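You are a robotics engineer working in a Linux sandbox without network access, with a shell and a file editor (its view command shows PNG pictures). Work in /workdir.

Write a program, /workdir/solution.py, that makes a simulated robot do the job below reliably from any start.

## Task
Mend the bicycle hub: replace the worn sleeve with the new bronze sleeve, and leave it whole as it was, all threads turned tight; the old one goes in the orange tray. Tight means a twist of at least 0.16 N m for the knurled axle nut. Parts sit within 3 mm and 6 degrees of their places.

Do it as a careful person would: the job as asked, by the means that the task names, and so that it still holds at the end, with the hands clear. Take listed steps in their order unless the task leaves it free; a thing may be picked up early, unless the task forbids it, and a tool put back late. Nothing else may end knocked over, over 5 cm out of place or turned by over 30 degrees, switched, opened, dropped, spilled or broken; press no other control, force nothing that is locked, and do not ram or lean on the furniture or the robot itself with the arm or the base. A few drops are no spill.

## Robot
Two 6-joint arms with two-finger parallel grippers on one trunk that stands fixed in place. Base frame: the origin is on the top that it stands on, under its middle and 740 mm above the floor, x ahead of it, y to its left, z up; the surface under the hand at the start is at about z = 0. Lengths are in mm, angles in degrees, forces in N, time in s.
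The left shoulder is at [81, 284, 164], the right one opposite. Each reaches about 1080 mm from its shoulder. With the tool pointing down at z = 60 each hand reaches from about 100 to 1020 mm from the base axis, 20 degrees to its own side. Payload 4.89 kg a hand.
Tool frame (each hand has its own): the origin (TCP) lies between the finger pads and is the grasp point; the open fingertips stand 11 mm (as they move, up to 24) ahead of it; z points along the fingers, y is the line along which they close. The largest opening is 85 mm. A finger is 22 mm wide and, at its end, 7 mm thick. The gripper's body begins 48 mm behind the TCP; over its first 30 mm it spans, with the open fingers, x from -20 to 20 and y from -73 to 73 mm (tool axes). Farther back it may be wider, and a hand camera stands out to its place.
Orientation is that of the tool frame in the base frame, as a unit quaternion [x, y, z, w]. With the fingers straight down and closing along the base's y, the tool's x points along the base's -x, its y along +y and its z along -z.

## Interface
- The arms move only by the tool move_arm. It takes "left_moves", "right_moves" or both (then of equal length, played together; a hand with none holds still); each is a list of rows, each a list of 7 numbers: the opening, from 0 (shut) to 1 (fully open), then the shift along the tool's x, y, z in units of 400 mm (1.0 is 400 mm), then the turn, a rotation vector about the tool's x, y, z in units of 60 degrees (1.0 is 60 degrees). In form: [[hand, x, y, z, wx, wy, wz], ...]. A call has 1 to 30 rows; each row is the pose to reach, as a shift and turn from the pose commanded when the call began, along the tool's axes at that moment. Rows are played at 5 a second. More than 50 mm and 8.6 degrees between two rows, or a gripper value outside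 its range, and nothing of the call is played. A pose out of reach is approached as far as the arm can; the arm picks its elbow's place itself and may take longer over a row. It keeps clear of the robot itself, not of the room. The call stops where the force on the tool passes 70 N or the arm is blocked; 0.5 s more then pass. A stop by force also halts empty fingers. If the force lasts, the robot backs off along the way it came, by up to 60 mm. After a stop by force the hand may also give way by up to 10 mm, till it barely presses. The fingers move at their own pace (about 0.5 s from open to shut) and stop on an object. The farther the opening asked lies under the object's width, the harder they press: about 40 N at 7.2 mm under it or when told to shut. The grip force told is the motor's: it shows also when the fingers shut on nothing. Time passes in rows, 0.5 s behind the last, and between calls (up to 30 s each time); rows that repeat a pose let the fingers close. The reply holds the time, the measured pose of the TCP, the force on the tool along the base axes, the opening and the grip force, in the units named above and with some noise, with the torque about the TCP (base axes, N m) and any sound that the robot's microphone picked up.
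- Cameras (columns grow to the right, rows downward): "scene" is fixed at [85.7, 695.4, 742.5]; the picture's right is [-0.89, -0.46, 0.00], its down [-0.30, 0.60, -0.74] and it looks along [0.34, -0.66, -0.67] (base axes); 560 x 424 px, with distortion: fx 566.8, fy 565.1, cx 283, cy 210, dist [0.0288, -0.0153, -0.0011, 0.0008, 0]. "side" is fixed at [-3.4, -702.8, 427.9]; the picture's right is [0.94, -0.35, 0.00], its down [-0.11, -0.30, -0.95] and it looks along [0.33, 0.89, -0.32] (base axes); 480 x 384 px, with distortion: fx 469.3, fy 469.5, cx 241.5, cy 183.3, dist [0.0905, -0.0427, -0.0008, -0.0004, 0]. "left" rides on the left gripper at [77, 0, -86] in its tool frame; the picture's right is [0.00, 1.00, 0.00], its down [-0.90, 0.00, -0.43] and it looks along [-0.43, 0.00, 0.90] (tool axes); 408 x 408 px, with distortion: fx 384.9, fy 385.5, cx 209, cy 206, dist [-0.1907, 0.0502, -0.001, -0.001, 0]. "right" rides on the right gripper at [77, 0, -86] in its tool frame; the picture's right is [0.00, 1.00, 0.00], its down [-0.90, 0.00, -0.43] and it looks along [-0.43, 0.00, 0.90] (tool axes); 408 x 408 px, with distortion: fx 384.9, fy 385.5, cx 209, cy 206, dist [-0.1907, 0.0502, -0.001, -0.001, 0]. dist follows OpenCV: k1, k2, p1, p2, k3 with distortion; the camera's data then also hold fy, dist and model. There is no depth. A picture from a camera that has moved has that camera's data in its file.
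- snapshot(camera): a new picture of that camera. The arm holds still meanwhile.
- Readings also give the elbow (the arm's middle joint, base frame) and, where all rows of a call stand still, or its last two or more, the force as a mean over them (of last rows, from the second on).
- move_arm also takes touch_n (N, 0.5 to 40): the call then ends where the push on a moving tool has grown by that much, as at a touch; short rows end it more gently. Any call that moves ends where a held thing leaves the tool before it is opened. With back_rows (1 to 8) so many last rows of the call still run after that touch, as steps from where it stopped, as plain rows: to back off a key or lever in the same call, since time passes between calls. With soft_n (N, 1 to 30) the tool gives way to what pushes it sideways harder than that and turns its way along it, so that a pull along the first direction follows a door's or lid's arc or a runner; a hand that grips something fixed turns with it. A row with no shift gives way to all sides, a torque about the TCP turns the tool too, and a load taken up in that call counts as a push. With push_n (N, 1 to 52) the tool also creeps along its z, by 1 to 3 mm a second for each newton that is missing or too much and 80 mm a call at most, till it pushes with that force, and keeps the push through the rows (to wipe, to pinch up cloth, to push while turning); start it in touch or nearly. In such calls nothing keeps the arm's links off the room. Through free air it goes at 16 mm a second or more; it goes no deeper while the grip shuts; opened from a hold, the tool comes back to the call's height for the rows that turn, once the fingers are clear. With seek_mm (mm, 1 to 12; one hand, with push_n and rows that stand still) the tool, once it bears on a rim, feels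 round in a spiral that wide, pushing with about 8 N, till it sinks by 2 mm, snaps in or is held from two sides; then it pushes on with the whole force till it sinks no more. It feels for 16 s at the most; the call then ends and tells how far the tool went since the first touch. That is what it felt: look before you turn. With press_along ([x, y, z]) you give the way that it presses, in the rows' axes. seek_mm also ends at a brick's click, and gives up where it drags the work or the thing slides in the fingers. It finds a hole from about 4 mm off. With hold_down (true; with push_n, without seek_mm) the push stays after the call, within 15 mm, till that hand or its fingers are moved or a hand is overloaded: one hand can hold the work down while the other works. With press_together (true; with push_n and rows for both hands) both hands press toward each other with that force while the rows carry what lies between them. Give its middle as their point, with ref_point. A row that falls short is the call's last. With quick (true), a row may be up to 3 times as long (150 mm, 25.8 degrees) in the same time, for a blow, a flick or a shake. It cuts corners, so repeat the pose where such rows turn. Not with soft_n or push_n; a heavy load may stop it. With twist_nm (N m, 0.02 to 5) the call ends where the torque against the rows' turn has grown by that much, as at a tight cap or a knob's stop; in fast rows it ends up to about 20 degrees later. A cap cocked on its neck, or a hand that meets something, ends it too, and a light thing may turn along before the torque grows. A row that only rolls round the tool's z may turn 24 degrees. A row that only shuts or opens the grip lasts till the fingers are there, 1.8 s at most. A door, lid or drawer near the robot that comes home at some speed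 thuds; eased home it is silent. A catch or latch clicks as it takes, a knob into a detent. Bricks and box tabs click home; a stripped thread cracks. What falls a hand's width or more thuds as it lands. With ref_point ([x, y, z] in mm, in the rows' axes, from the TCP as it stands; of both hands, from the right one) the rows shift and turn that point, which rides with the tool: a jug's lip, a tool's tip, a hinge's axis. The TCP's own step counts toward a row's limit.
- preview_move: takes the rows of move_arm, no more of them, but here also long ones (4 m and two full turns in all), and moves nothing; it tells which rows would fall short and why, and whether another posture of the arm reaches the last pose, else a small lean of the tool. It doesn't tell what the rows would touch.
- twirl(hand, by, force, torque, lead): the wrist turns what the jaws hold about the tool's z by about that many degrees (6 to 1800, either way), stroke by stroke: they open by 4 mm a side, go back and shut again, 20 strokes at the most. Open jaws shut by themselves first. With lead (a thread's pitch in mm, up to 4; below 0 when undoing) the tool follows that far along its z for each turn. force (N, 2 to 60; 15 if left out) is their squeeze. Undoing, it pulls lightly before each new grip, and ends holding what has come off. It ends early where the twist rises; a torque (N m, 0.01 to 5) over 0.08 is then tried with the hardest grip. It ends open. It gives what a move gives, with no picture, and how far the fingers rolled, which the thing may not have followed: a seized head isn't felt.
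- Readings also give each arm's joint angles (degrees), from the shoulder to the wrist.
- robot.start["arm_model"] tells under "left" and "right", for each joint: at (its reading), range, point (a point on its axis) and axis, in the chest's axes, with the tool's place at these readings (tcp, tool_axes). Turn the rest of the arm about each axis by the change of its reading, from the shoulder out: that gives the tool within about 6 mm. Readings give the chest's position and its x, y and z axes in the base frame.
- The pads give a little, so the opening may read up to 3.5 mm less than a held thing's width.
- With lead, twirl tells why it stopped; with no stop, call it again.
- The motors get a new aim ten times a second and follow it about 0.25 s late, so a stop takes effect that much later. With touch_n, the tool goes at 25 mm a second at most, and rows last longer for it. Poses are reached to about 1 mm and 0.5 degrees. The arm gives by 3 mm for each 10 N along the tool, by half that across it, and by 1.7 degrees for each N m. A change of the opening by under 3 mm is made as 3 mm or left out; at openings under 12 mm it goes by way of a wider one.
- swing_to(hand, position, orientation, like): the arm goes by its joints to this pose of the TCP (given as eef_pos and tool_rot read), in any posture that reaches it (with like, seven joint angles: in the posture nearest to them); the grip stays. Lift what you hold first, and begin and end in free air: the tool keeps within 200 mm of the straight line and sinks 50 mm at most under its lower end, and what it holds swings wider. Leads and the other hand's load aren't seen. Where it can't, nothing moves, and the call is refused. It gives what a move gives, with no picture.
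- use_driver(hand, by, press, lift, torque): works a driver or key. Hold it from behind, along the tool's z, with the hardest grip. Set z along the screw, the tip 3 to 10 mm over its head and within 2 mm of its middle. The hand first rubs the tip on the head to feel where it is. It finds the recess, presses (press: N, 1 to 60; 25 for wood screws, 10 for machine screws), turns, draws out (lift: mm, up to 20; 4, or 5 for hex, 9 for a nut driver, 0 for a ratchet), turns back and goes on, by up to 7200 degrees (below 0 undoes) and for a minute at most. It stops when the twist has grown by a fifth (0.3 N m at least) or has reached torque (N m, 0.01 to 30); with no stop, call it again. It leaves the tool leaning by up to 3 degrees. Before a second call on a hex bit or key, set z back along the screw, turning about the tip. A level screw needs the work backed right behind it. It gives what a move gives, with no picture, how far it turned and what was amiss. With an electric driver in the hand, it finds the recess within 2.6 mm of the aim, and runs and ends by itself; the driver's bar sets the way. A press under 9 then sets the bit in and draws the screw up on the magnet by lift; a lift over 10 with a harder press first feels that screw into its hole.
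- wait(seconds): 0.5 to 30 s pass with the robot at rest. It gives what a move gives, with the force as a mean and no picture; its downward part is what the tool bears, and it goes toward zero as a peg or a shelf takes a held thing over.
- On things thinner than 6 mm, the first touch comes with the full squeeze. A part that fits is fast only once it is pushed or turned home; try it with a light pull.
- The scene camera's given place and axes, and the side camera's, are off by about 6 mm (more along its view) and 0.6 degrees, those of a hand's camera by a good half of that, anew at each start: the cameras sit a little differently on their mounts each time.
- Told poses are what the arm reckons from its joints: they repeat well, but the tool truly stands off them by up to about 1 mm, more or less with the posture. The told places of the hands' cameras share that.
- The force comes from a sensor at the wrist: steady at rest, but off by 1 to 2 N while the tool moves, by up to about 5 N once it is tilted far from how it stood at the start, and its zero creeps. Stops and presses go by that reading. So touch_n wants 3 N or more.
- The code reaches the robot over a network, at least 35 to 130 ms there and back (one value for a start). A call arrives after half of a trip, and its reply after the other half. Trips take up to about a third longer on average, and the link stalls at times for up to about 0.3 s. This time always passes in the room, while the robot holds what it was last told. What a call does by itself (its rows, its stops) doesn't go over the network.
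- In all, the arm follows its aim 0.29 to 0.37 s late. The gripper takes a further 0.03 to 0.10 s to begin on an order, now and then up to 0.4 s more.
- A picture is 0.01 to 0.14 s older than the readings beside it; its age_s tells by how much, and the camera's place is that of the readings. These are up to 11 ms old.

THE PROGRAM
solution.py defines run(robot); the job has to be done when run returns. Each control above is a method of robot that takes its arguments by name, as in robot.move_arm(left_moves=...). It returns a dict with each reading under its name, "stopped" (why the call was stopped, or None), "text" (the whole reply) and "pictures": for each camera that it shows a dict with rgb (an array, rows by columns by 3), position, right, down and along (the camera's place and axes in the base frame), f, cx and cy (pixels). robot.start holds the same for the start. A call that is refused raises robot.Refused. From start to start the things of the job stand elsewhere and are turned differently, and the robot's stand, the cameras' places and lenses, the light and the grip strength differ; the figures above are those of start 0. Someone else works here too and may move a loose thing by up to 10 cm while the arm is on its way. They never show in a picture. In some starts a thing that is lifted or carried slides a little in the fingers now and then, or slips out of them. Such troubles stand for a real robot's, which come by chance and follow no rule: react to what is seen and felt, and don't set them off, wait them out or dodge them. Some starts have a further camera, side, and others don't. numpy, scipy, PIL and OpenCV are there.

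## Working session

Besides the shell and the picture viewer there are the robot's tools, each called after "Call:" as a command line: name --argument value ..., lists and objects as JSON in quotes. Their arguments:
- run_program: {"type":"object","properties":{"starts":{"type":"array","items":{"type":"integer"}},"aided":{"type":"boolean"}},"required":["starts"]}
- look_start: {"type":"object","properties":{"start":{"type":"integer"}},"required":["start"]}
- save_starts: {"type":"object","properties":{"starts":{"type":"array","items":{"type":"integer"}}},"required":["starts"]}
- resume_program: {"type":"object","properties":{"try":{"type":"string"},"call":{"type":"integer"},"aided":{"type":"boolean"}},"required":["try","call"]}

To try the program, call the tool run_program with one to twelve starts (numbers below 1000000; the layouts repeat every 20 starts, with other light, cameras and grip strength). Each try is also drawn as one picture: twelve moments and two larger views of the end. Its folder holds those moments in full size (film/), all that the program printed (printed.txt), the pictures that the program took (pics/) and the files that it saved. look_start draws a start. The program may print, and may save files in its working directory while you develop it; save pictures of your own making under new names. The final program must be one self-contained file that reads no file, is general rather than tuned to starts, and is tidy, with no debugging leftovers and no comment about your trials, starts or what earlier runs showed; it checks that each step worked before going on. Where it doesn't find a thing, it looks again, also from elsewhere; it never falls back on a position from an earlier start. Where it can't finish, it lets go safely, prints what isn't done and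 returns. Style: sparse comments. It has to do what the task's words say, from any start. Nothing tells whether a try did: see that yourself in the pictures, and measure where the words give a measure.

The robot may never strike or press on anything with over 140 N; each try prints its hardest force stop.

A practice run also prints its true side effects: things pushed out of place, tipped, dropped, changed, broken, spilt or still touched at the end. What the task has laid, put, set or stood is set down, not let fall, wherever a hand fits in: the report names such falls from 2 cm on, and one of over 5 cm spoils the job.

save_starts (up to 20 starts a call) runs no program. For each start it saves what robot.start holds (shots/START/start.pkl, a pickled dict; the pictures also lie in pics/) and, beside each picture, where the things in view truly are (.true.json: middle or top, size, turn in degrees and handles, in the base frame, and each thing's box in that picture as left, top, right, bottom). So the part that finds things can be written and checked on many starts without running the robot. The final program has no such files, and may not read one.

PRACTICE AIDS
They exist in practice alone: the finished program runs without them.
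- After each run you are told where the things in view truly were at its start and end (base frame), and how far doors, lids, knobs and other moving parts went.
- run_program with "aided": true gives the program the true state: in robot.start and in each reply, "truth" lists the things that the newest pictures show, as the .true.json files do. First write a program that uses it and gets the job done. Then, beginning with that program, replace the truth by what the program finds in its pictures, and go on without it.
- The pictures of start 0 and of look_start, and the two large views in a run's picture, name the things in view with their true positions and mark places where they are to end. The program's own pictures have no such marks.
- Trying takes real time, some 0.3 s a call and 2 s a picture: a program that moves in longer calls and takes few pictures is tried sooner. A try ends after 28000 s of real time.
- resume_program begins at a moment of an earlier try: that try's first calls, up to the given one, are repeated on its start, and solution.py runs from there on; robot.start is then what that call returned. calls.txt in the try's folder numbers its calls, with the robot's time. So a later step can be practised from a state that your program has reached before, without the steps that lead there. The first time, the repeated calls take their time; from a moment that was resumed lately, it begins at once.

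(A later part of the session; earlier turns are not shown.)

```bash
cd /workdir; mkdir -p tmp; python3 -c "
import pickle,numpy as np,cv2
for k in range(4):
    ims=[]
    for s in range(k*6,min(20,k*6+6)):
        d=pickle.load(open(f'shots/{s}/start.pkl','rb'))
        im=d['pictures']['scene']['rgb'][:,:,::-1].copy()
        im=cv2.resize(im,(560,424))
        cv2.putText(im,str(s),(5,25),0,1,(0,255,255),2)
        ims.append(im)
    while len(ims)<6: ims.append(ims[0]*0)
    cv2.imwrite(f'tmp/sc{k}.png',np.vstack([np.hstack(ims[:3]),np.hstack(ims[3:])]))
for s in range(20):
    d=pickle.load(open(f'shots/{s}/start.pkl','rb'))
    print(s,[(c,p['rgb'].shape,p['f']) for c,p in d['pictures'].items()])
"
```

```text
0 [('scene', (424, 560, 3), 566.8), ('right', (408, 408, 3), 384.9), ('left', (408, 408, 3), 384.9), ('side', (384, 480, 3), 469.3)]
1 [('scene', (424, 560, 3), 548.4), ('right', (408, 408, 3), 384.9), ('left', (408, 408, 3), 384.9), ('side', (384, 480, 3), 528.6)]
2 [('scene', (424, 560, 3), 506.5), ('right', (408, 408, 3), 384.9), ('left', (408, 408, 3), 384.9), ('side', (384, 480, 3), 528.6)]
3 [('scene', (424, 560, 3), 566.8), ('right', (408, 408, 3), 384.9), ('left', (408, 408, 3), 384.9), ('side', (384, 480, 3), 528.6)]
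4 [('scene', (424, 560, 3), 425.9), ('right', (408, 408, 3), 384.9), ('left', (408, 408, 3), 384.9), ('side', (384, 480, 3), 528.6)]
5 [('scene', (424, 560, 3), 566.8), ('right', (408, 408, 3), 384.9), ('left', (408, 408, 3), 384.9), ('side', (384, 480, 3), 528.6)]
6 [('scene', (424, 560, 3), 478.1), ('right', (408, 408, 3), 384.9), ('left', (408, 408, 3), 384.9), ('side', (384, 480, 3), 528.6)]
7 [('scene', (424, 560, 3), 566.8), ('right', (408, 408, 3), 384.9), ('left', (408, 408, 3), 384.9), ('side', (384, 480, 3), 480.3)]
8 [('scene', (424, 560, 3), 566.8), ('right', (408, 408, 3), 384.9), ('left', (408, 408, 3), 384.9), ('side', (384, 480, 3), 443.1)]
9 [('scene', (424, 560, 3), 236.2), ('right', (408, 408, 3), 384.9), ('left', (408, 408, 3), 384.9), ('side', (384, 480, 3), 401.9)]
10 [('scene', (424, 560, 3), 566.8), ('right', (408, 408, 3), 384.9), ('left', (408, 408, 3), 384.9), ('side', (384, 480, 3), 528.6)]
11 [('scene', (424, 560, 3), 476.6), ('right', (408, 408, 3), 384.9), ('left', (408, 408, 3), 384.9), ('side', (384, 480, 3), 528.6)]
12 [('scene', (424, 560, 3), 514.7), ('right', (408, 408, 3), 384.9), ('left', (408, 408, 3), 384.9), ('side', (384, 480, 3), 528.6)]
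13 [('scene', (424, 560, 3), 566.8), ('right', (408, 408, 3), 384.9), ('left', (408, 408, 3), 384.9), ('side', (384, 480, 3), 319.6)]
14 [('scene', (424, 560, 3), 467.7), ('right', (408, 408, 3), 384.9), ('left', (408, 408, 3), 384.9), ('side', (384, 480, 3), 528.6)]
15 [('scene', (424, 560, 3), 566.8), ('right', (408, 408, 3), 384.9), ('left', (408, 408, 3), 384.9), ('side', (384, 480, 3), 486.4)]
16 [('scene', (424, 560, 3), 566.8), ('right', (408, 408, 3), 384.9), ('left', (408, 408, 3), 384.9), ('side', (384, 480, 3), 424.1)]
17 [('scene', (424, 560, 3), 468.5), ('right', (408, 408, 3), 384.9), ('left', (408, 408, 3), 384.9), ('side', (384, 480, 3), 528.6)]
18 [('scene', (424, 560, 3), 550.1), ('right', (408, 408, 3), 384.9), ('left', (408, 408, 3), 384.9), ('side', (384, 480, 3), 528.6)]
19 [('scene', (424, 560, 3), 566.8), ('right', (408, 408, 3), 384.9), ('left', (408, 408, 3), 384.9), ('side', (384, 480, 3), 442.5)]
```

View /workdir/tmp/sc0.png

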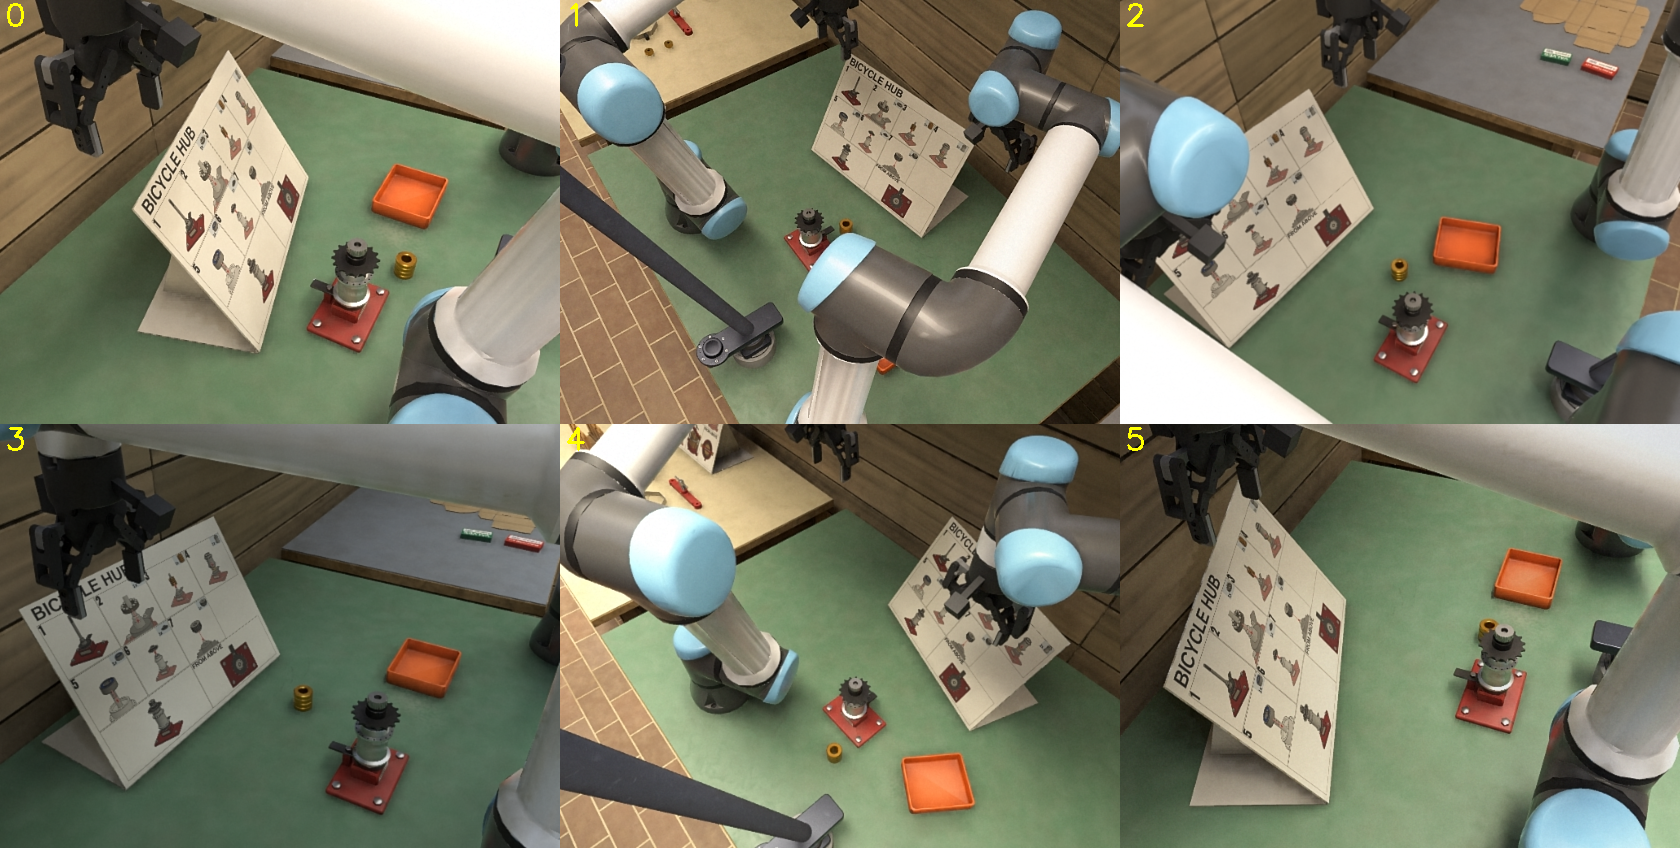

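View /workdir/tmp/sc1.png

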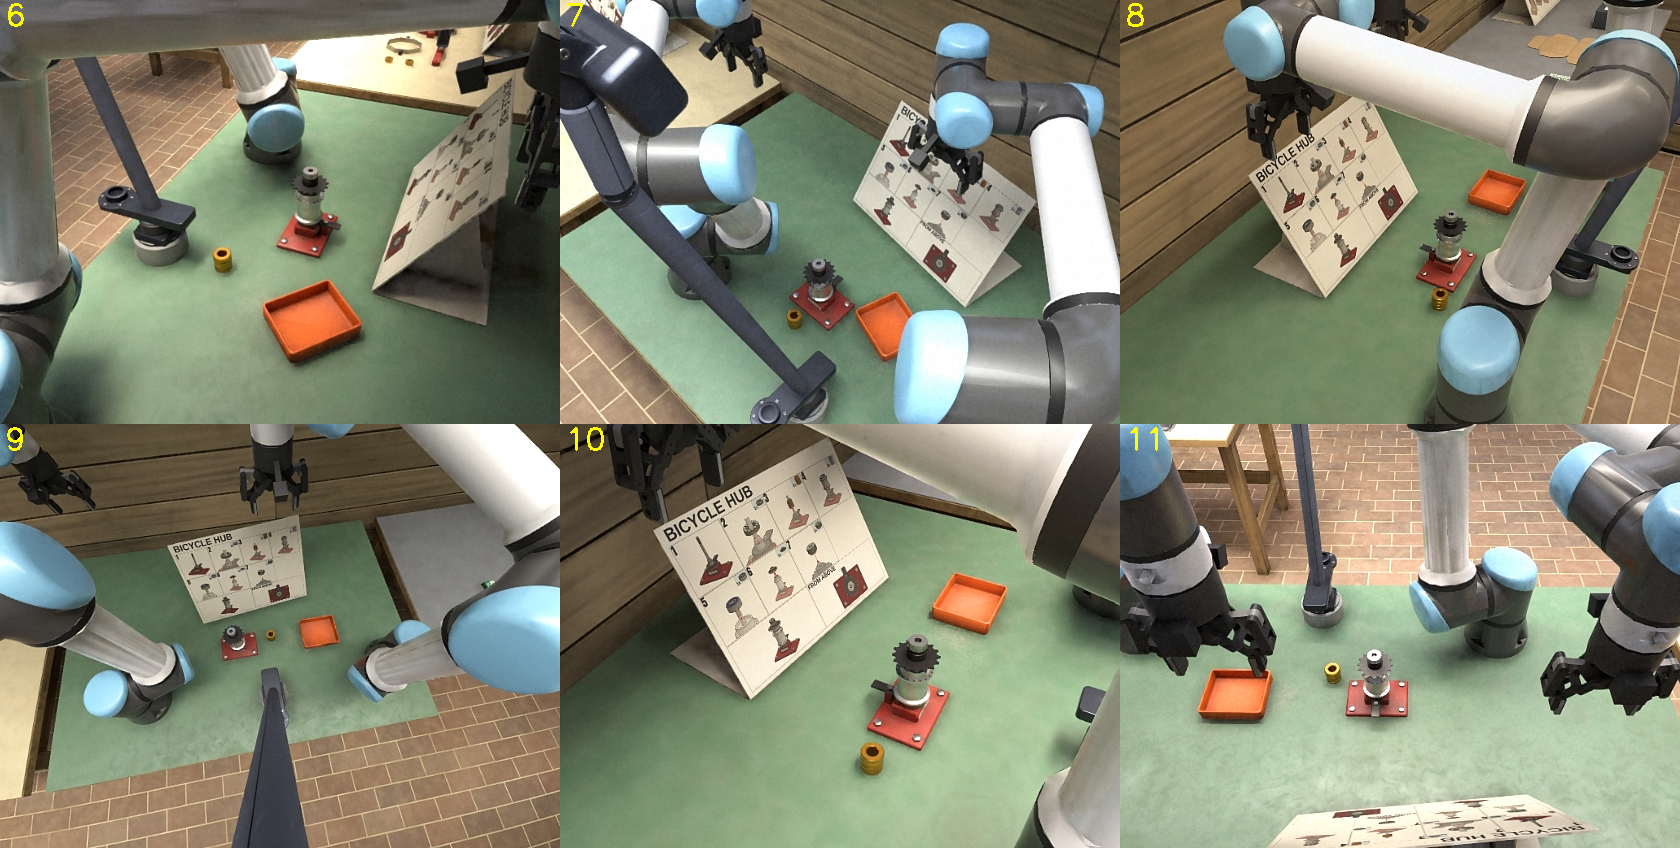

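View /workdir/tmp/sc2.png

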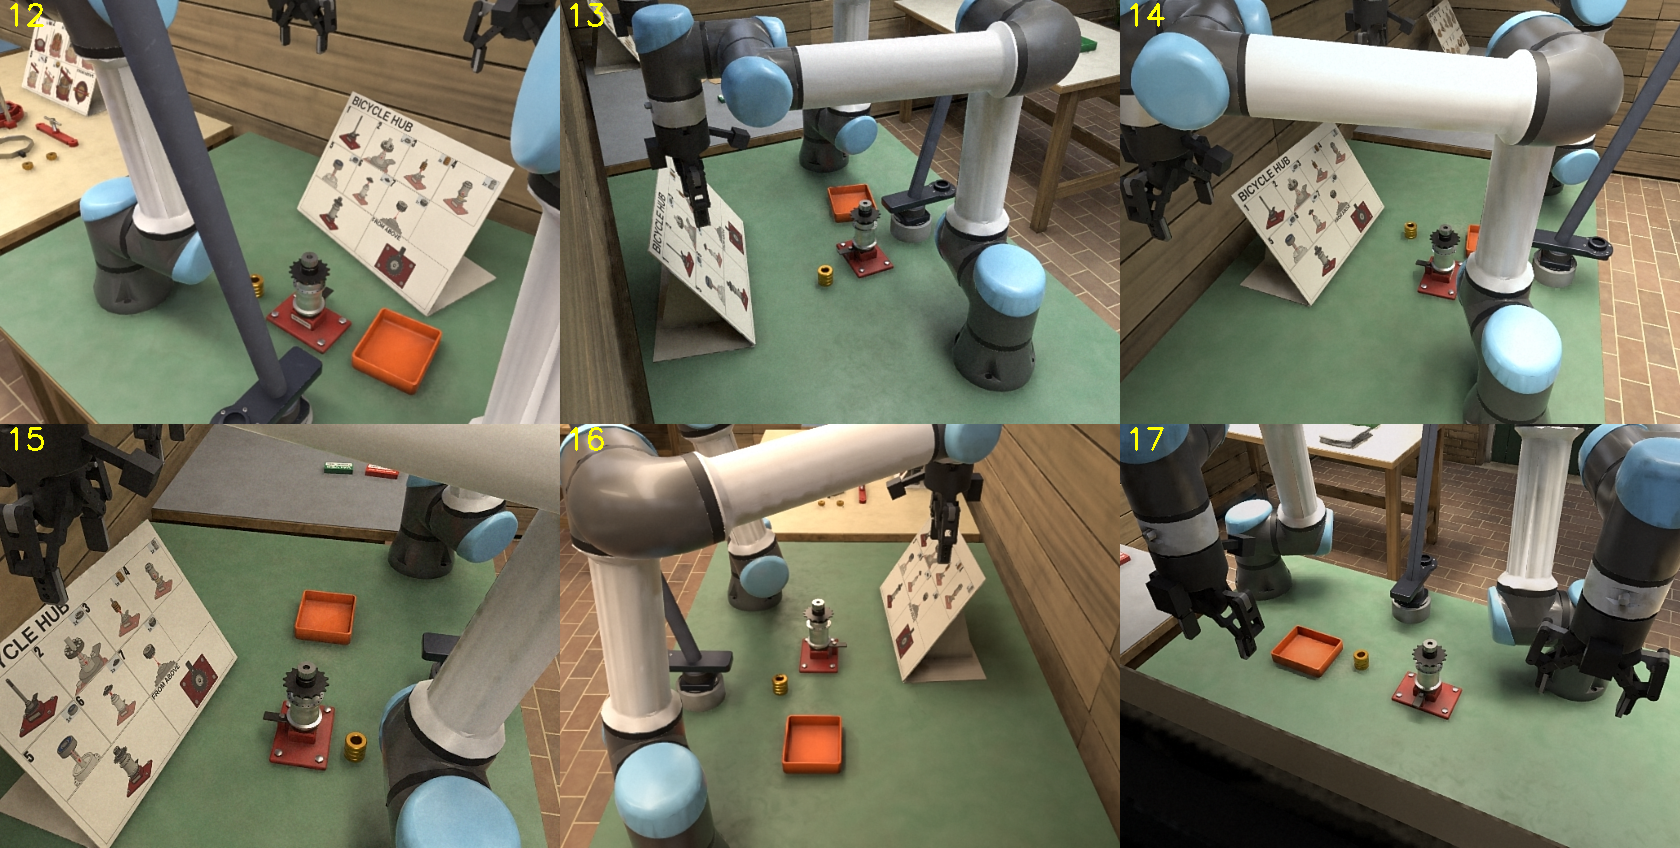

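```bash
cd /workdir; cat > base.py <<'EOF'
import numpy as np, cv2, pickle
from scipy.spatial.transform import Rotation as Rot

DOWN = Rot.from_quat([0, 1, 0, 0])
CAM = np.array([77., 0, -86])

def down(yaw=0., pitch=0.):
    return Rot.from_euler('z', yaw, degrees=True) * Rot.from_euler('y', -pitch, degrees=True) * DOWN

class Arm:
    def __init__(self, robot, side):
        self.robot, self.side = robot, side
        self.grip = 1.0
        self.take(robot.start)
    def take(self, r):
        s = self.side
        self.r = r
        self.p = np.array(r[s + '_eef_pos'], float)
        self.R = Rot.from_quat(r[s + '_tool_rot'])
        self.f = np.array(r[s + '_force'], float)
        self.tq = np.array(r[s + '_ft_torque'], float)
        self.w = r[s + '_gripper_width']
        self.q = r[s + '_joint angles']
        return r
    def rows(self, rows, **kw):
        return self.take(self.robot.move_arm(**{self.side + '_moves': [[float(x) for x in r] for r in rows]}, **kw))
    def go(self, p=None, R=None, grip=None, step=40., ang=8., hold=0, **kw):
        if grip is not None: self.grip = grip
        p = self.p if p is None else np.array(p, float)
        R = self.R if R is None else R
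        while True:
            d = self.R.inv().apply(p - self.p)
            w = (self.R.inv() * R).as_rotvec(degrees=True)
            n = max(1, int(np.ceil(max(np.linalg.norm(d) / step, np.linalg.norm(w) / ang))))
            m = min(n, 30 - hold)
            rows = [[self.grip, *(d * k / n / 400), *(w * k / n / 60)] for k in range(1, m + 1)]
            r = self.rows(rows + rows[-1:] * hold, **kw)
            if m == n or r['stopped']: return r
    def snap(self, cam=None):
        cam = cam or self.side
        return self.robot.snapshot(camera=cam)['pictures'][cam]
    def look(self, target, dist, yaw, pitch):
        R = down(yaw, pitch)
        along = R.apply([-0.432, 0, 0.902])
        p = np.array(target, float) - along * dist - R.apply(CAM)
        return self.go(p, R)
EOF
cat > exp1.py <<'EOF'
def run(robot):
    L = Arm(robot, 'left'); Rr = Arm(robot, 'right')
    T = {t['name']: t for t in robot.start['truth']}
    print(robot.start['truth'])
    c = np.array(T['hub leaflet']['centre']); yaw = T['hub leaflet']['yaw'] + 90
    ey = np.array([-np.sin(np.radians(yaw)), np.cos(np.radians(yaw)), 0])
    ex = np.array([np.cos(np.radians(yaw)), np.sin(np.radians(yaw)), 0])
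    up = ex * 0.58 + np.array([0, 0, .81])
    r = Rr.go([450, -350, 400])
    print(r['text'], list(r), list(r['pictures']))
    r = L.look(c + [0,0,20], 420, yaw, 15); print(r['text']); L.snap()
    for v in (60, -35):
        for u in (140, 47, -47, -140):
            r = L.look(c + ey * u + up * v, 205, yaw, 10); print(L.p, r['stopped']); L.snap()
    h = np.array(T['hub shell']['centre'])
    L.go([h[0], h[1], 330])
    for yw, pt, z, d in ((0, -25.6, 150, 170), (0, 0, 130, 190), (-90, 10, 110, 200), (-90, 25, 90, 230), (-90, 45, 90, 230)):
        L.go(L.p + [0,0,60])
        r = L.look([h[0], h[1], z], d, yw, pt); print(L.p, r['stopped'], L.q); L.snap()
EOF
cat base.py exp1.py > solution.py
```

```text
(no output)
```

Call:
run_program --starts '[3]' --aided true

```text
start 3: the program ran to its end; ended at 34 s after 35 calls; force stops 0; side effects: none; picture: runs/002_start3/film.png
truly, at the start (base frame, mm): bronze sleeve middle [462.0, -5.0, 18.0], turned -7.0 degrees; hub shell middle [300.0, 97.0, 76.0], turned -90.0 degrees; sprocket middle [300.0, 97.0, 129.0], turned -90.0 degrees; knurled axle nut middle [300.0, 97.0, 147.0], turned -90.0 degrees; orange tray top [300.0, -203.0, 4.0], turned -90.0 degrees; hub leaflet middle [684.0, 77.0, 133.0], turned -95.0 degrees; orange tray middle [300.0, -203.0, 15.0], turned -90.0 degrees
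truly, at the end (base frame, mm): bronze sleeve middle [462.0, -5.0, 18.0], turned -7.0 degrees; hub shell middle [300.0, 97.0, 76.0], turned -90.0 degrees; sealed bearing middle [300.0, 97.0, 113.0], turned -90.0 degrees; sprocket middle [300.0, 97.0, 129.0], turned -90.0 degrees; knurled axle nut middle [300.0, 97.0, 147.0], turned -90.0 degrees; orange tray top [300.0, -203.0, 4.0], turned -90.0 degrees; hub leaflet middle [684.0, 77.0, 133.0], turned -95.0 degrees; orange tray middle [300.0, -203.0, 15.0], turned -90.0 degrees
, 'foot_top_z': [0.0, 30.0]}]
t: 1.7
left_eef_pos: [555.4, 311.1, 361.3]
left_tool_rot: [0.003, 1.0, -0.002, 0.002]
left_force: [-0.4, -0.3, 0.2]
left_ft_torque: [0.04, -0.05, -0.01]
left_gripper_width: 85.3
left_grip_force: 0.1
left_joint angles: [-3.0, -0.5, 0.0, 88.4, 88.1, 89.8, -3.4]
left_elbow: [56.9, 413.1, 589.1]
right_eef_pos: [449.4, -350.2, 399.9]
right_tool_rot: [0.0, 1.0, 0.002, 0.001]
right_force: [-0.1, 0.2, 0.2]
right_ft_torque: [-0.03, 0.01, 0.01]
right_gripper_width: 85.3
right_grip_force: 0.0
right_joint angles: [-9.8, -15.6, 0.0, 95.6, 80.0, 89.8, -9.8]
right_elbow: [-52.0, -394.0, 572.9]
right joints allow a turn about the tool's z of: [180.0, -160.0]
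chest position: [0.0, -0.1, 164.0]
chest axes: [[1.0, -0.0001, 0.0], [0.0001, 1.0, 0.0], [0.0, 0.0, 1.0]] ['stopped', 'text', 't', 'left_eef_pos', 'left_tool_rot', 'left_force', 'left_ft_torque', 'left_gripper_width', 'left_grip_force', 'left_joint angles', 'left_elbow', 'right_eef_pos', 'right_tool_rot', 'right_force', 'right_ft_torque', 'right_gripper_width', 'right_grip_force', 'right_joint angles', 'right_elbow', "right joints allow a turn about the tool's z of", 'chest position', 'chest axes', 'truth', 'pictures'] []
t: 3.6
left_eef_pos: [507.5, 91.7, 408.7]
left_tool_rot: [0.043, 0.99, -0.005, 0.131]
left_force: [0.6, 0.6, 0.1]
left_ft_torque: [-0.09, 0.08, -0.03]
left_gripper_width: 85.3
left_grip_force: 0.0
left_joint angles: [24.6, -0.5, 0.0, 86.3, 100.0, 95.1, 18.9]
left_elbow: [54.1, 414.9, 589.0]
right_eef_pos: [449.6, -349.8, 400.2]
right_tool_rot: [0.0, 1.0, 0.0, 0.0]
right_force: [0.2, 0.0, 0.3]
right_ft_torque: [0.0, 0.04, 0.02]
right_gripper_width: 85.3
right_grip_force: 0.1
right_joint angles: [-9.6, -15.5, 0.0, 95.4, 79.9, 90.0, -9.6]
right_elbow: [-50.9, -393.9, 574.2]
left joints allow a turn about the tool's z of: [190.0, -150.0]
chest position: [0.0, -0.1, 164.0]
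chest axes: [[1.0, 0.0, 0.0], [0.0, 1.0, 0.0], [0.0, 0.0, 1.0]]
[702.6 216.  276.2] None
[694.1 123.  276.5] None
[686.4  29.8 277.3] None
[677.9 -62.9 277.8] None
[647.5 220.7 199.1] None
[639.8 128.4 199.1] None
[631.   33.3 200.2] None
[623.  -57.3 200.5] None
[331.7  97.2 208.6] None [24.9, 2.0, 0.0, 106.2, 84.3, 79.4, 22.7]
[295.1  97.5 215.9] None [34.1, -13.2, 0.0, 120.9, 107.5, 89.7, 34.2]
[300.4 122.2 200.9] None [24.5, -20.0, 0.0, 129.6, 114.1, 81.1, -65.4]
[300.8 168.4 189.9] None [3.4, -31.9, 0.0, 139.5, 109.2, 64.9, -86.5]
[300.3 198.4 160. ] None [-21.4, -36.7, 0.0, 147.6, 90.5, 48.6, -119.1]
```

```bash
cd /workdir; ls -R runs/002_start3 | head -80; cat runs/002_start3/calls.txt | head -20
```

```text
runs/002_start3:
calls.txt
film
film.png
pics
printed.txt
solution.py

runs/002_start3/film:
00_0s.png
01_6s.png
02_6s.png
03_12s.png
04_12s.png
05_19s.png
06_19s.png
07_24s.png
08_24s.png
09_30s.png
10_30s.png
11_34s.png

runs/002_start3/pics:
000_left.json
000_left.png
000_right.json
000_right.png
000_scene.json
000_scene.png
000_side.json
000_side.png
003_left.json
003_left.png
006_left.json
006_left.png
008_left.json
008_left.png
010_left.json
010_left.png
012_left.json
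012_left.png
015_left.json
015_left.png
017_left.json
017_left.png
019_left.json
019_left.png
021_left.json
021_left.png
026_left.json
026_left.png
030_left.json
030_left.png
033_left.json
033_left.png
037_left.json
037_left.png
040_left.json
040_left.png
1 1.7 s move_arm
2 3.6 s move_arm
3 3.7 s snapshot
4 5.8 s move_arm
5 5.8 s snapshot
6 7.1 s move_arm
7 7.2 s snapshot
8 8.5 s move_arm
9 8.5 s snapshot
10 9.8 s move_arm
11 9.9 s snapshot
12 12.2 s move_arm
13 12.2 s snapshot
14 13.6 s move_arm
15 13.6 s snapshot
16 14.9 s move_arm
17 15.0 s snapshot
18 16.3 s move_arm
19 16.3 s snapshot
20 19.0 s move_arm
```

```bash
cd /workdir; cat > mont.py <<'EOF'
import sys,cv2,numpy as np
out=sys.argv[1]; cols=int(sys.argv[2]); sc=float(sys.argv[3]); rot=sys.argv[4]=='r'
ims=[]
for f in sys.argv[5:]:
    im=cv2.imread(f)
    if rot: im=im[::-1,::-1].copy()
    im=cv2.resize(im,None,fx=sc,fy=sc,interpolation=cv2.INTER_CUBIC if sc>1 else cv2.INTER_AREA)
    cv2.putText(im,f.split('/')[-1][:-4],(4,14),0,.5,(0,255,255),1)
    ims.append(im)
h=max(i.shape[0] for i in ims); w=max(i.shape[1] for i in ims)
ims=[cv2.copyMakeBorder(i,0,h-i.shape[0],0,w-i.shape[1],0) for i in ims]
while len(ims)%cols: ims.append(ims[0]*0)
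cv2.imwrite(out,np.vstack([np.hstack(ims[i:i+cols]) for i in range(0,len(ims),cols)]))
EOF
P=runs/002_start3/pics
python3 mont.py tmp/a.png 4 1.2 r $P/006_left.png $P/008_left.png $P/010_left.png $P/012_left.png $P/015_left.png $P/017_left.png $P/019_left.png $P/021_left.png
python3 mont.py tmp/b.png 3 1.5 r $P/003_left.png $P/026_left.png $P/030_left.png $P/033_left.png $P/037_left.png $P/040_left.png
```

```text
(no output)
```

View /workdir/tmp/a.png

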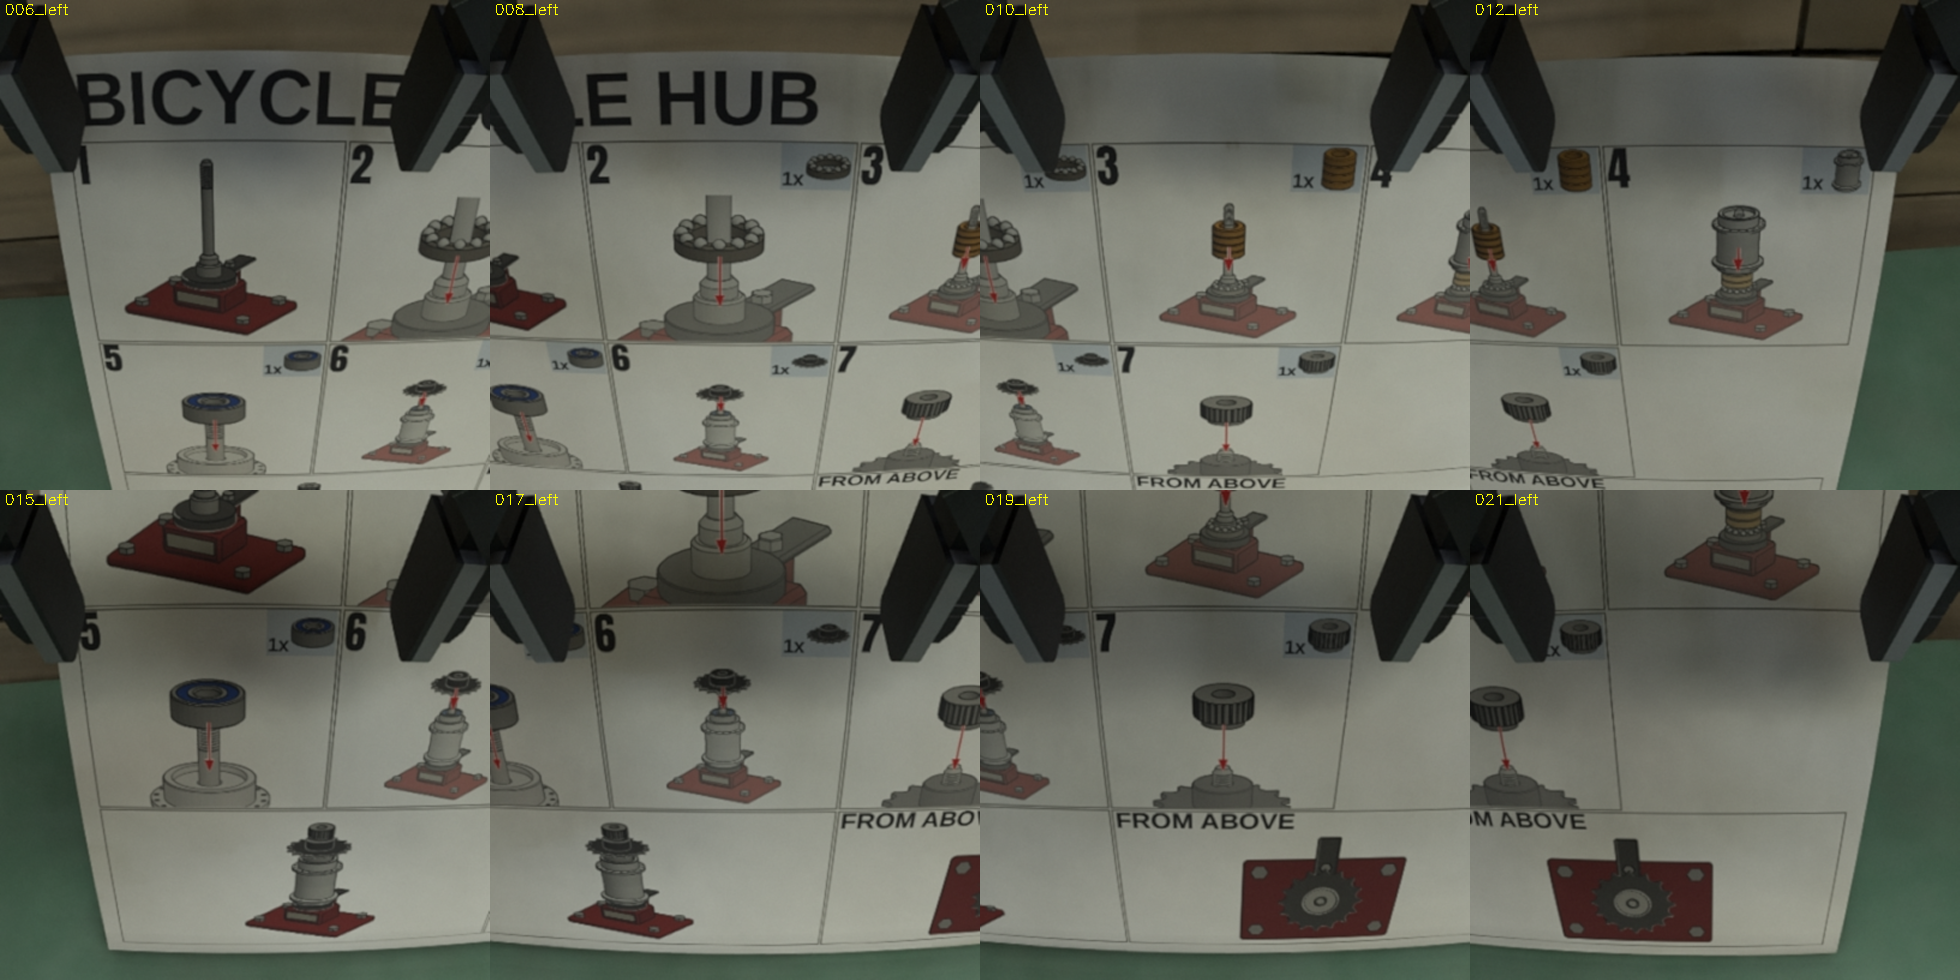

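View /workdir/tmp/b.png

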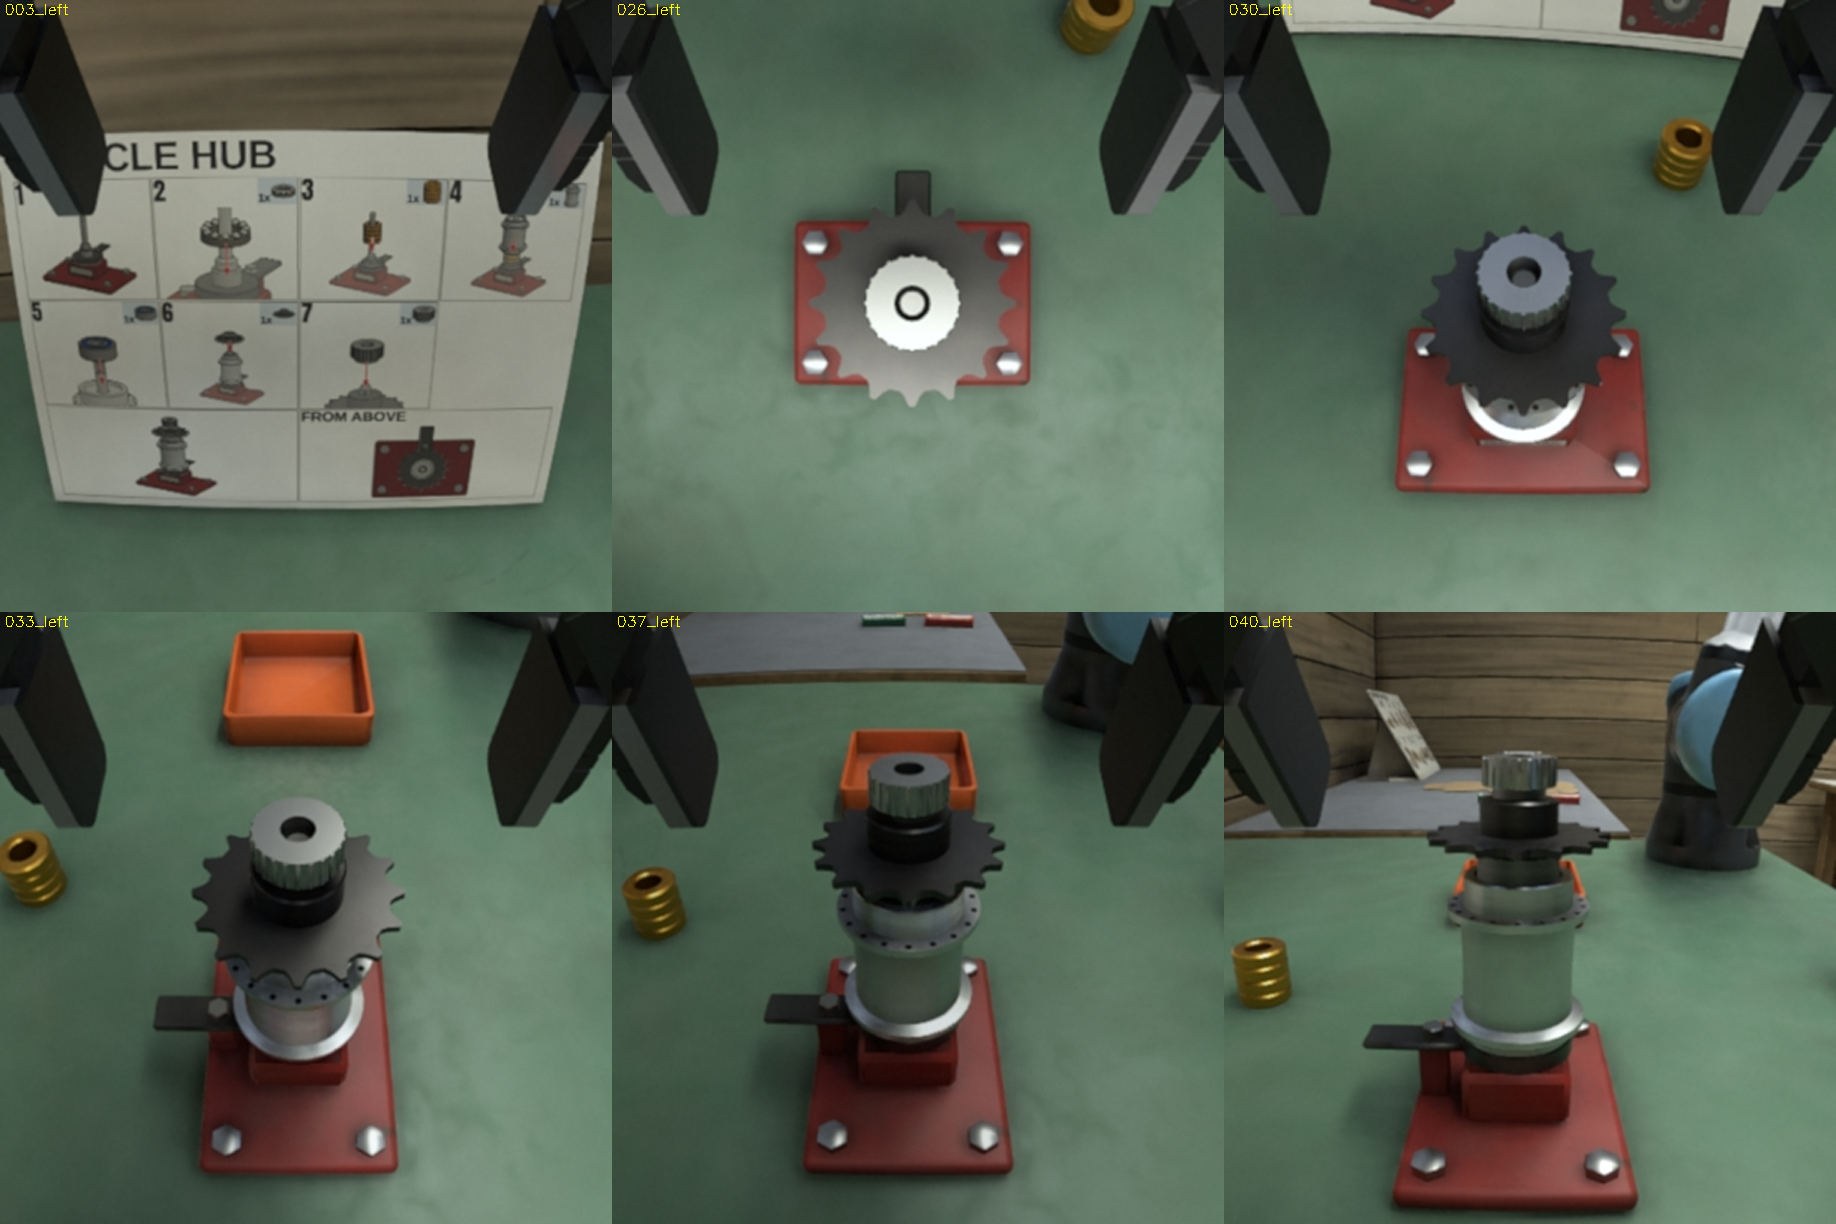

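```bash
cd /workdir; cat >> base.py <<'EOF'
    def fine(self, p, R, tol=0.25, tries=4):
        p = np.array(p, float)
        for k in range(tries):
            self.go(p, R, hold=2)
            e = np.linalg.norm(self.p - p); a = np.degrees((self.R.inv() * R).magnitude())
            print('  fine', k, np.round(self.p - p, 2), round(a, 2))
            if e < tol and a < 0.2: break
    def say(self, tag=''):
        r = self.r
        print(tag, 't', r['t'], 'p', self.p, 'rpy', np.round((self.R * DOWN.inv()).as_rotvec(degrees=True), 1), 'f', self.f, 'tq', self.tq, 'w', self.w, 'gf', r[self.side + '_grip_force'], 'stop', r['stopped'], extra(r))

def extra(r):
    import re
    return [l for l in r['text'].split('\n') if not re.match(r'(t:|left_|right_|chest|left joints|right joints)', l)]

def truth(robot, cam='scene'):
    r = robot.snapshot(camera=cam)
    for t in r['truth']:
        if t['name'] not in ('hub leaflet', 'orange tray'): print('    T', t['name'], t.get('centre'), t.get('size'), t.get('yaw'), t.get('tilt'), t.get('foot_top_z'))
    return {t['name']: t for t in r['truth']}
EOF
cat > exp2.py <<'EOF'
def run(robot):
    L = Arm(robot, 'left'); Rr = Arm(robot, 'right')
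    T = {t['name']: t for t in robot.start['truth']}
    r = Rr.go([420, -550, 400])
    h = np.array(T['hub shell']['centre'])
    L.take(r)
    L.go([h[0], h[1], 340], down(0))
    for w in (60, 50, 40, 30, 20, 10, 0):
        L.go(grip=w/85, hold=3); L.say(w)
    L.go(grip=45/85, hold=3)
    L.fine([h[0], h[1], 200], down(0)); L.snap()
    L.fine([h[0], h[1], 166], down(0)); L.say('at nut'); L.snap()
    L.go(grip=0, hold=4); L.say('grip'); L.snap()
    for k in range(4):
        r = L.take(robot.twirl(hand='left', by=-360, force=30, torque=0.6, lead=-1.5)); L.say('twirl')
        truth(robot, 'left')
EOF
cat base.py exp2.py > solution.py
```

```text
(no output)
```

Call:
run_program --starts '[3]' --aided true

```text
start 3: the program ran to its end; ended at 185 s after 30 calls; force stops 0; side effects: none; picture: runs/003_start3/film.png
truly, at the start (base frame, mm): bronze sleeve middle [462.0, -5.0, 18.0], turned -7.0 degrees; hub shell middle [300.0, 97.0, 76.0], turned -90.0 degrees; sprocket middle [300.0, 97.0, 129.0], turned -90.0 degrees; knurled axle nut middle [300.0, 97.0, 147.0], turned -90.0 degrees; orange tray top [300.0, -203.0, 4.0], turned -90.0 degrees; hub leaflet middle [684.0, 77.0, 133.0], turned -95.0 degrees; orange tray middle [300.0, -203.0, 15.0], turned -90.0 degrees
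truly, at the end (base frame, mm): bronze sleeve middle [462.0, -5.0, 18.0], turned -7.0 degrees; hub shell middle [300.0, 97.0, 76.0], turned -90.0 degrees; sprocket middle [300.0, 97.0, 129.0], turned -90.0 degrees; knurled axle nut middle [300.0, 97.0, 153.0], turned -89.0 degrees; orange tray top [300.0, -203.0, 4.0], turned -90.0 degrees; orange tray middle [300.0, -203.0, 15.0], turned -90.0 degrees; hub leaflet middle [684.0, 77.0, 133.0], turned -95.0 degrees
.1] rpy [0.  0.1 0.2] f [0.3 0.7 0.3] tq [-0.08  0.07 -0.01] w 0.0 gf 31.5 stop None []
  fine 0 [-0.2 -0.3 -0.4] 0.36
  fine 1 [-0.3 -0.3 -0.4] 0.47
  fine 2 [0.8 0.2 0.5] 0.36
  fine 3 [-0.3  0.   0.7] 0.26
  fine 0 [-0.2  0.3 -0.5] 0.26
  fine 1 [ 0.2 -0.5 -0.6] 0.36
  fine 2 [-0.4  0.4  0.5] 0.53
  fine 3 [ 0.1 -0.5 -0.5] 0.54
at nut t 29.8 p [300.1  96.5 165.5] rpy [ 0.2 -0.3 -0.3] f [0.4 0.  0.1] tq [ 0.01  0.06 -0.01] w 44.8 gf 0.0 stop None []
grip t 31.7 p [300.1  96.6 166.1] rpy [ 0.2 -0.3 -0.3] f [0.2 0.1 1.8] tq [ 0.04  0.02 -0.01] w 27.3 gf 43.9 stop None []
twirl t 69.7 p [300.3  96.3 167.4] rpy [ 0.8 -0.2  0. ] f [0.4 0.1 0. ] tq [ 0.01  0.06 -0.01] w 41.3 gf 0.1 stop None ['fingers rolled: -360.0', 'strokes: 4']
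    T bronze sleeve [462.0, -5.0, 18.0] [33.0, 33.0, 36.0] -7.0 0 [0.0, 36.0]
    T hub shell [300.0, 97.0, 76.0] [55.0, 55.0, 68.0] -90.0 0 [42.0, 110.0]
    T sprocket [300.0, 97.0, 129.0] [68.0, 68.0, 20.0] -90.0 0 [119.0, 139.0]
    T knurled axle nut [300.0, 97.0, 149.0] [27.0, 27.0, 15.0] -90.0 0 [141.0, 156.0]
twirl t 108.4 p [300.8  96.4 168.7] rpy [0.5 0.  0. ] f [-0.5  0.2  0.4] tq [-0.03 -0.05  0.  ] w 41.3 gf 0.1 stop None ['fingers rolled: -360.0', 'strokes: 4']
    T bronze sleeve [462.0, -5.0, 18.0] [33.0, 33.0, 36.0] -7.0 0 [0.0, 36.0]
    T hub shell [300.0, 97.0, 76.0] [55.0, 55.0, 68.0] -90.0 0 [42.0, 110.0]
    T sprocket [300.0, 97.0, 129.0] [68.0, 68.0, 20.0] -90.0 0 [119.0, 139.0]
    T knurled axle nut [300.0, 97.0, 150.0] [27.0, 27.0, 15.0] -90.0 0 [143.0, 158.0]
twirl t 145.6 p [299.6  96.3 170. ] rpy [ 0.8 -0.3  0.2] f [-0.6  0.3  0.1] tq [-0.03 -0.08  0.01] w 41.3 gf 0.0 stop None ['fingers rolled: -360.0', 'strokes: 4']
    T bronze sleeve [462.0, -5.0, 18.0] [33.0, 33.0, 36.0] -7.0 0 [0.0, 36.0]
    T hub shell [300.0, 97.0, 76.0] [55.0, 55.0, 68.0] -90.0 0 [42.0, 110.0]
    T sprocket [300.0, 97.0, 129.0] [68.0, 68.0, 20.0] -90.0 0 [119.0, 139.0]
    T knurled axle nut [300.0, 97.0, 152.0] [27.0, 27.0, 15.0] -89.0 0 [144.0, 159.0]
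twirl t 184.5 p [300.4  96.5 170.7] rpy [0.6 0.2 0.3] f [-0.3  0.7  0.3] tq [-0.1  -0.04  0.  ] w 41.3 gf 0.0 stop None ['fingers rolled: -360.0', 'strokes: 4']
    T bronze sleeve [462.0, -5.0, 18.0] [33.0, 33.0, 36.0] -7.0 0 [0.0, 36.0]
    T hub shell [300.0, 97.0, 76.0] [55.0, 55.0, 68.0] -90.0 0 [42.0, 110.0]
    T sprocket [300.0, 97.0, 129.0] [68.0, 68.0, 20.0] -90.0 0 [119.0, 139.0]
    T knurled axle nut [300.0, 97.0, 153.0] [27.0, 27.0, 15.0] -89.0 0 [146.0, 161.0]
```

```bash
cd /workdir; head -12 runs/003_start3/printed.txt; ls runs/003_start3/pics; cat runs/003_start3/calls.txt | tail -14; P=runs/003_start3/pics; python3 mont.py tmp/b.png 4 1 r $(ls $P/*left.png | tail -n +2)
```

```text
60 t 6.9 p [299.9  97.8 339.4] rpy [0.  0.  0.2] f [0.4 0.4 0.2] tq [-0.02  0.08  0.  ] w 60.5 gf 0.2 stop None []
50 t 8.6 p [299.9  97.8 339.3] rpy [0.  0.  0.2] f [0.3 0.3 0.2] tq [-0.01  0.05 -0.02] w 50.5 gf 0.1 stop None []
40 t 10.5 p [300.   97.7 340.3] rpy [0.  0.  0.2] f [0.3 0.3 0.2] tq [-0.02  0.05 -0.02] w 40.5 gf 0.0 stop None []
30 t 12.2 p [300.   97.7 340.2] rpy [0.  0.1 0.2] f [0.2 0.5 0.2] tq [-0.05  0.04 -0.01] w 30.5 gf 0.0 stop None []
20 t 13.8 p [300.   97.8 340.2] rpy [0.  0.1 0.2] f [0.4 0.6 0. ] tq [-0.05  0.08 -0.03] w 20.5 gf 0.1 stop None []
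10 t 15.3 p [300.   97.8 340.2] rpy [0.  0.1 0.2] f [0.1 0.4 0.4] tq [-0.04  0.03 -0.02] w 10.5 gf 0.1 stop None []
0 t 17.1 p [300.   97.8 340.1] rpy [0.  0.1 0.2] f [0.3 0.7 0.3] tq [-0.08  0.07 -0.01] w 0.0 gf 31.5 stop None []
  fine 0 [-0.2 -0.3 -0.4] 0.36
  fine 1 [-0.3 -0.3 -0.4] 0.47
  fine 2 [0.8 0.2 0.5] 0.36
  fine 3 [-0.3  0.   0.7] 0.26
  fine 0 [-0.2  0.3 -0.5] 0.26
000_left.json
000_left.png
000_right.json
000_right.png
000_scene.json
000_scene.png
000_side.json
000_side.png
019_left.json
019_left.png
025_left.json
025_left.png
027_left.json
027_left.png
030_left.json
030_left.png
033_left.json
033_left.png
036_left.json
036_left.png
039_left.json
039_left.png
17 27.2 s move_arm
18 28.5 s move_arm
19 29.8 s move_arm
20 29.8 s snapshot
21 31.7 s move_arm
22 31.8 s snapshot
23 69.7 s twirl
24 69.7 s snapshot
25 108.4 s twirl
26 108.5 s snapshot
27 145.6 s twirl
28 145.6 s snapshot
29 184.5 s twirl
30 184.5 s snapshot
```

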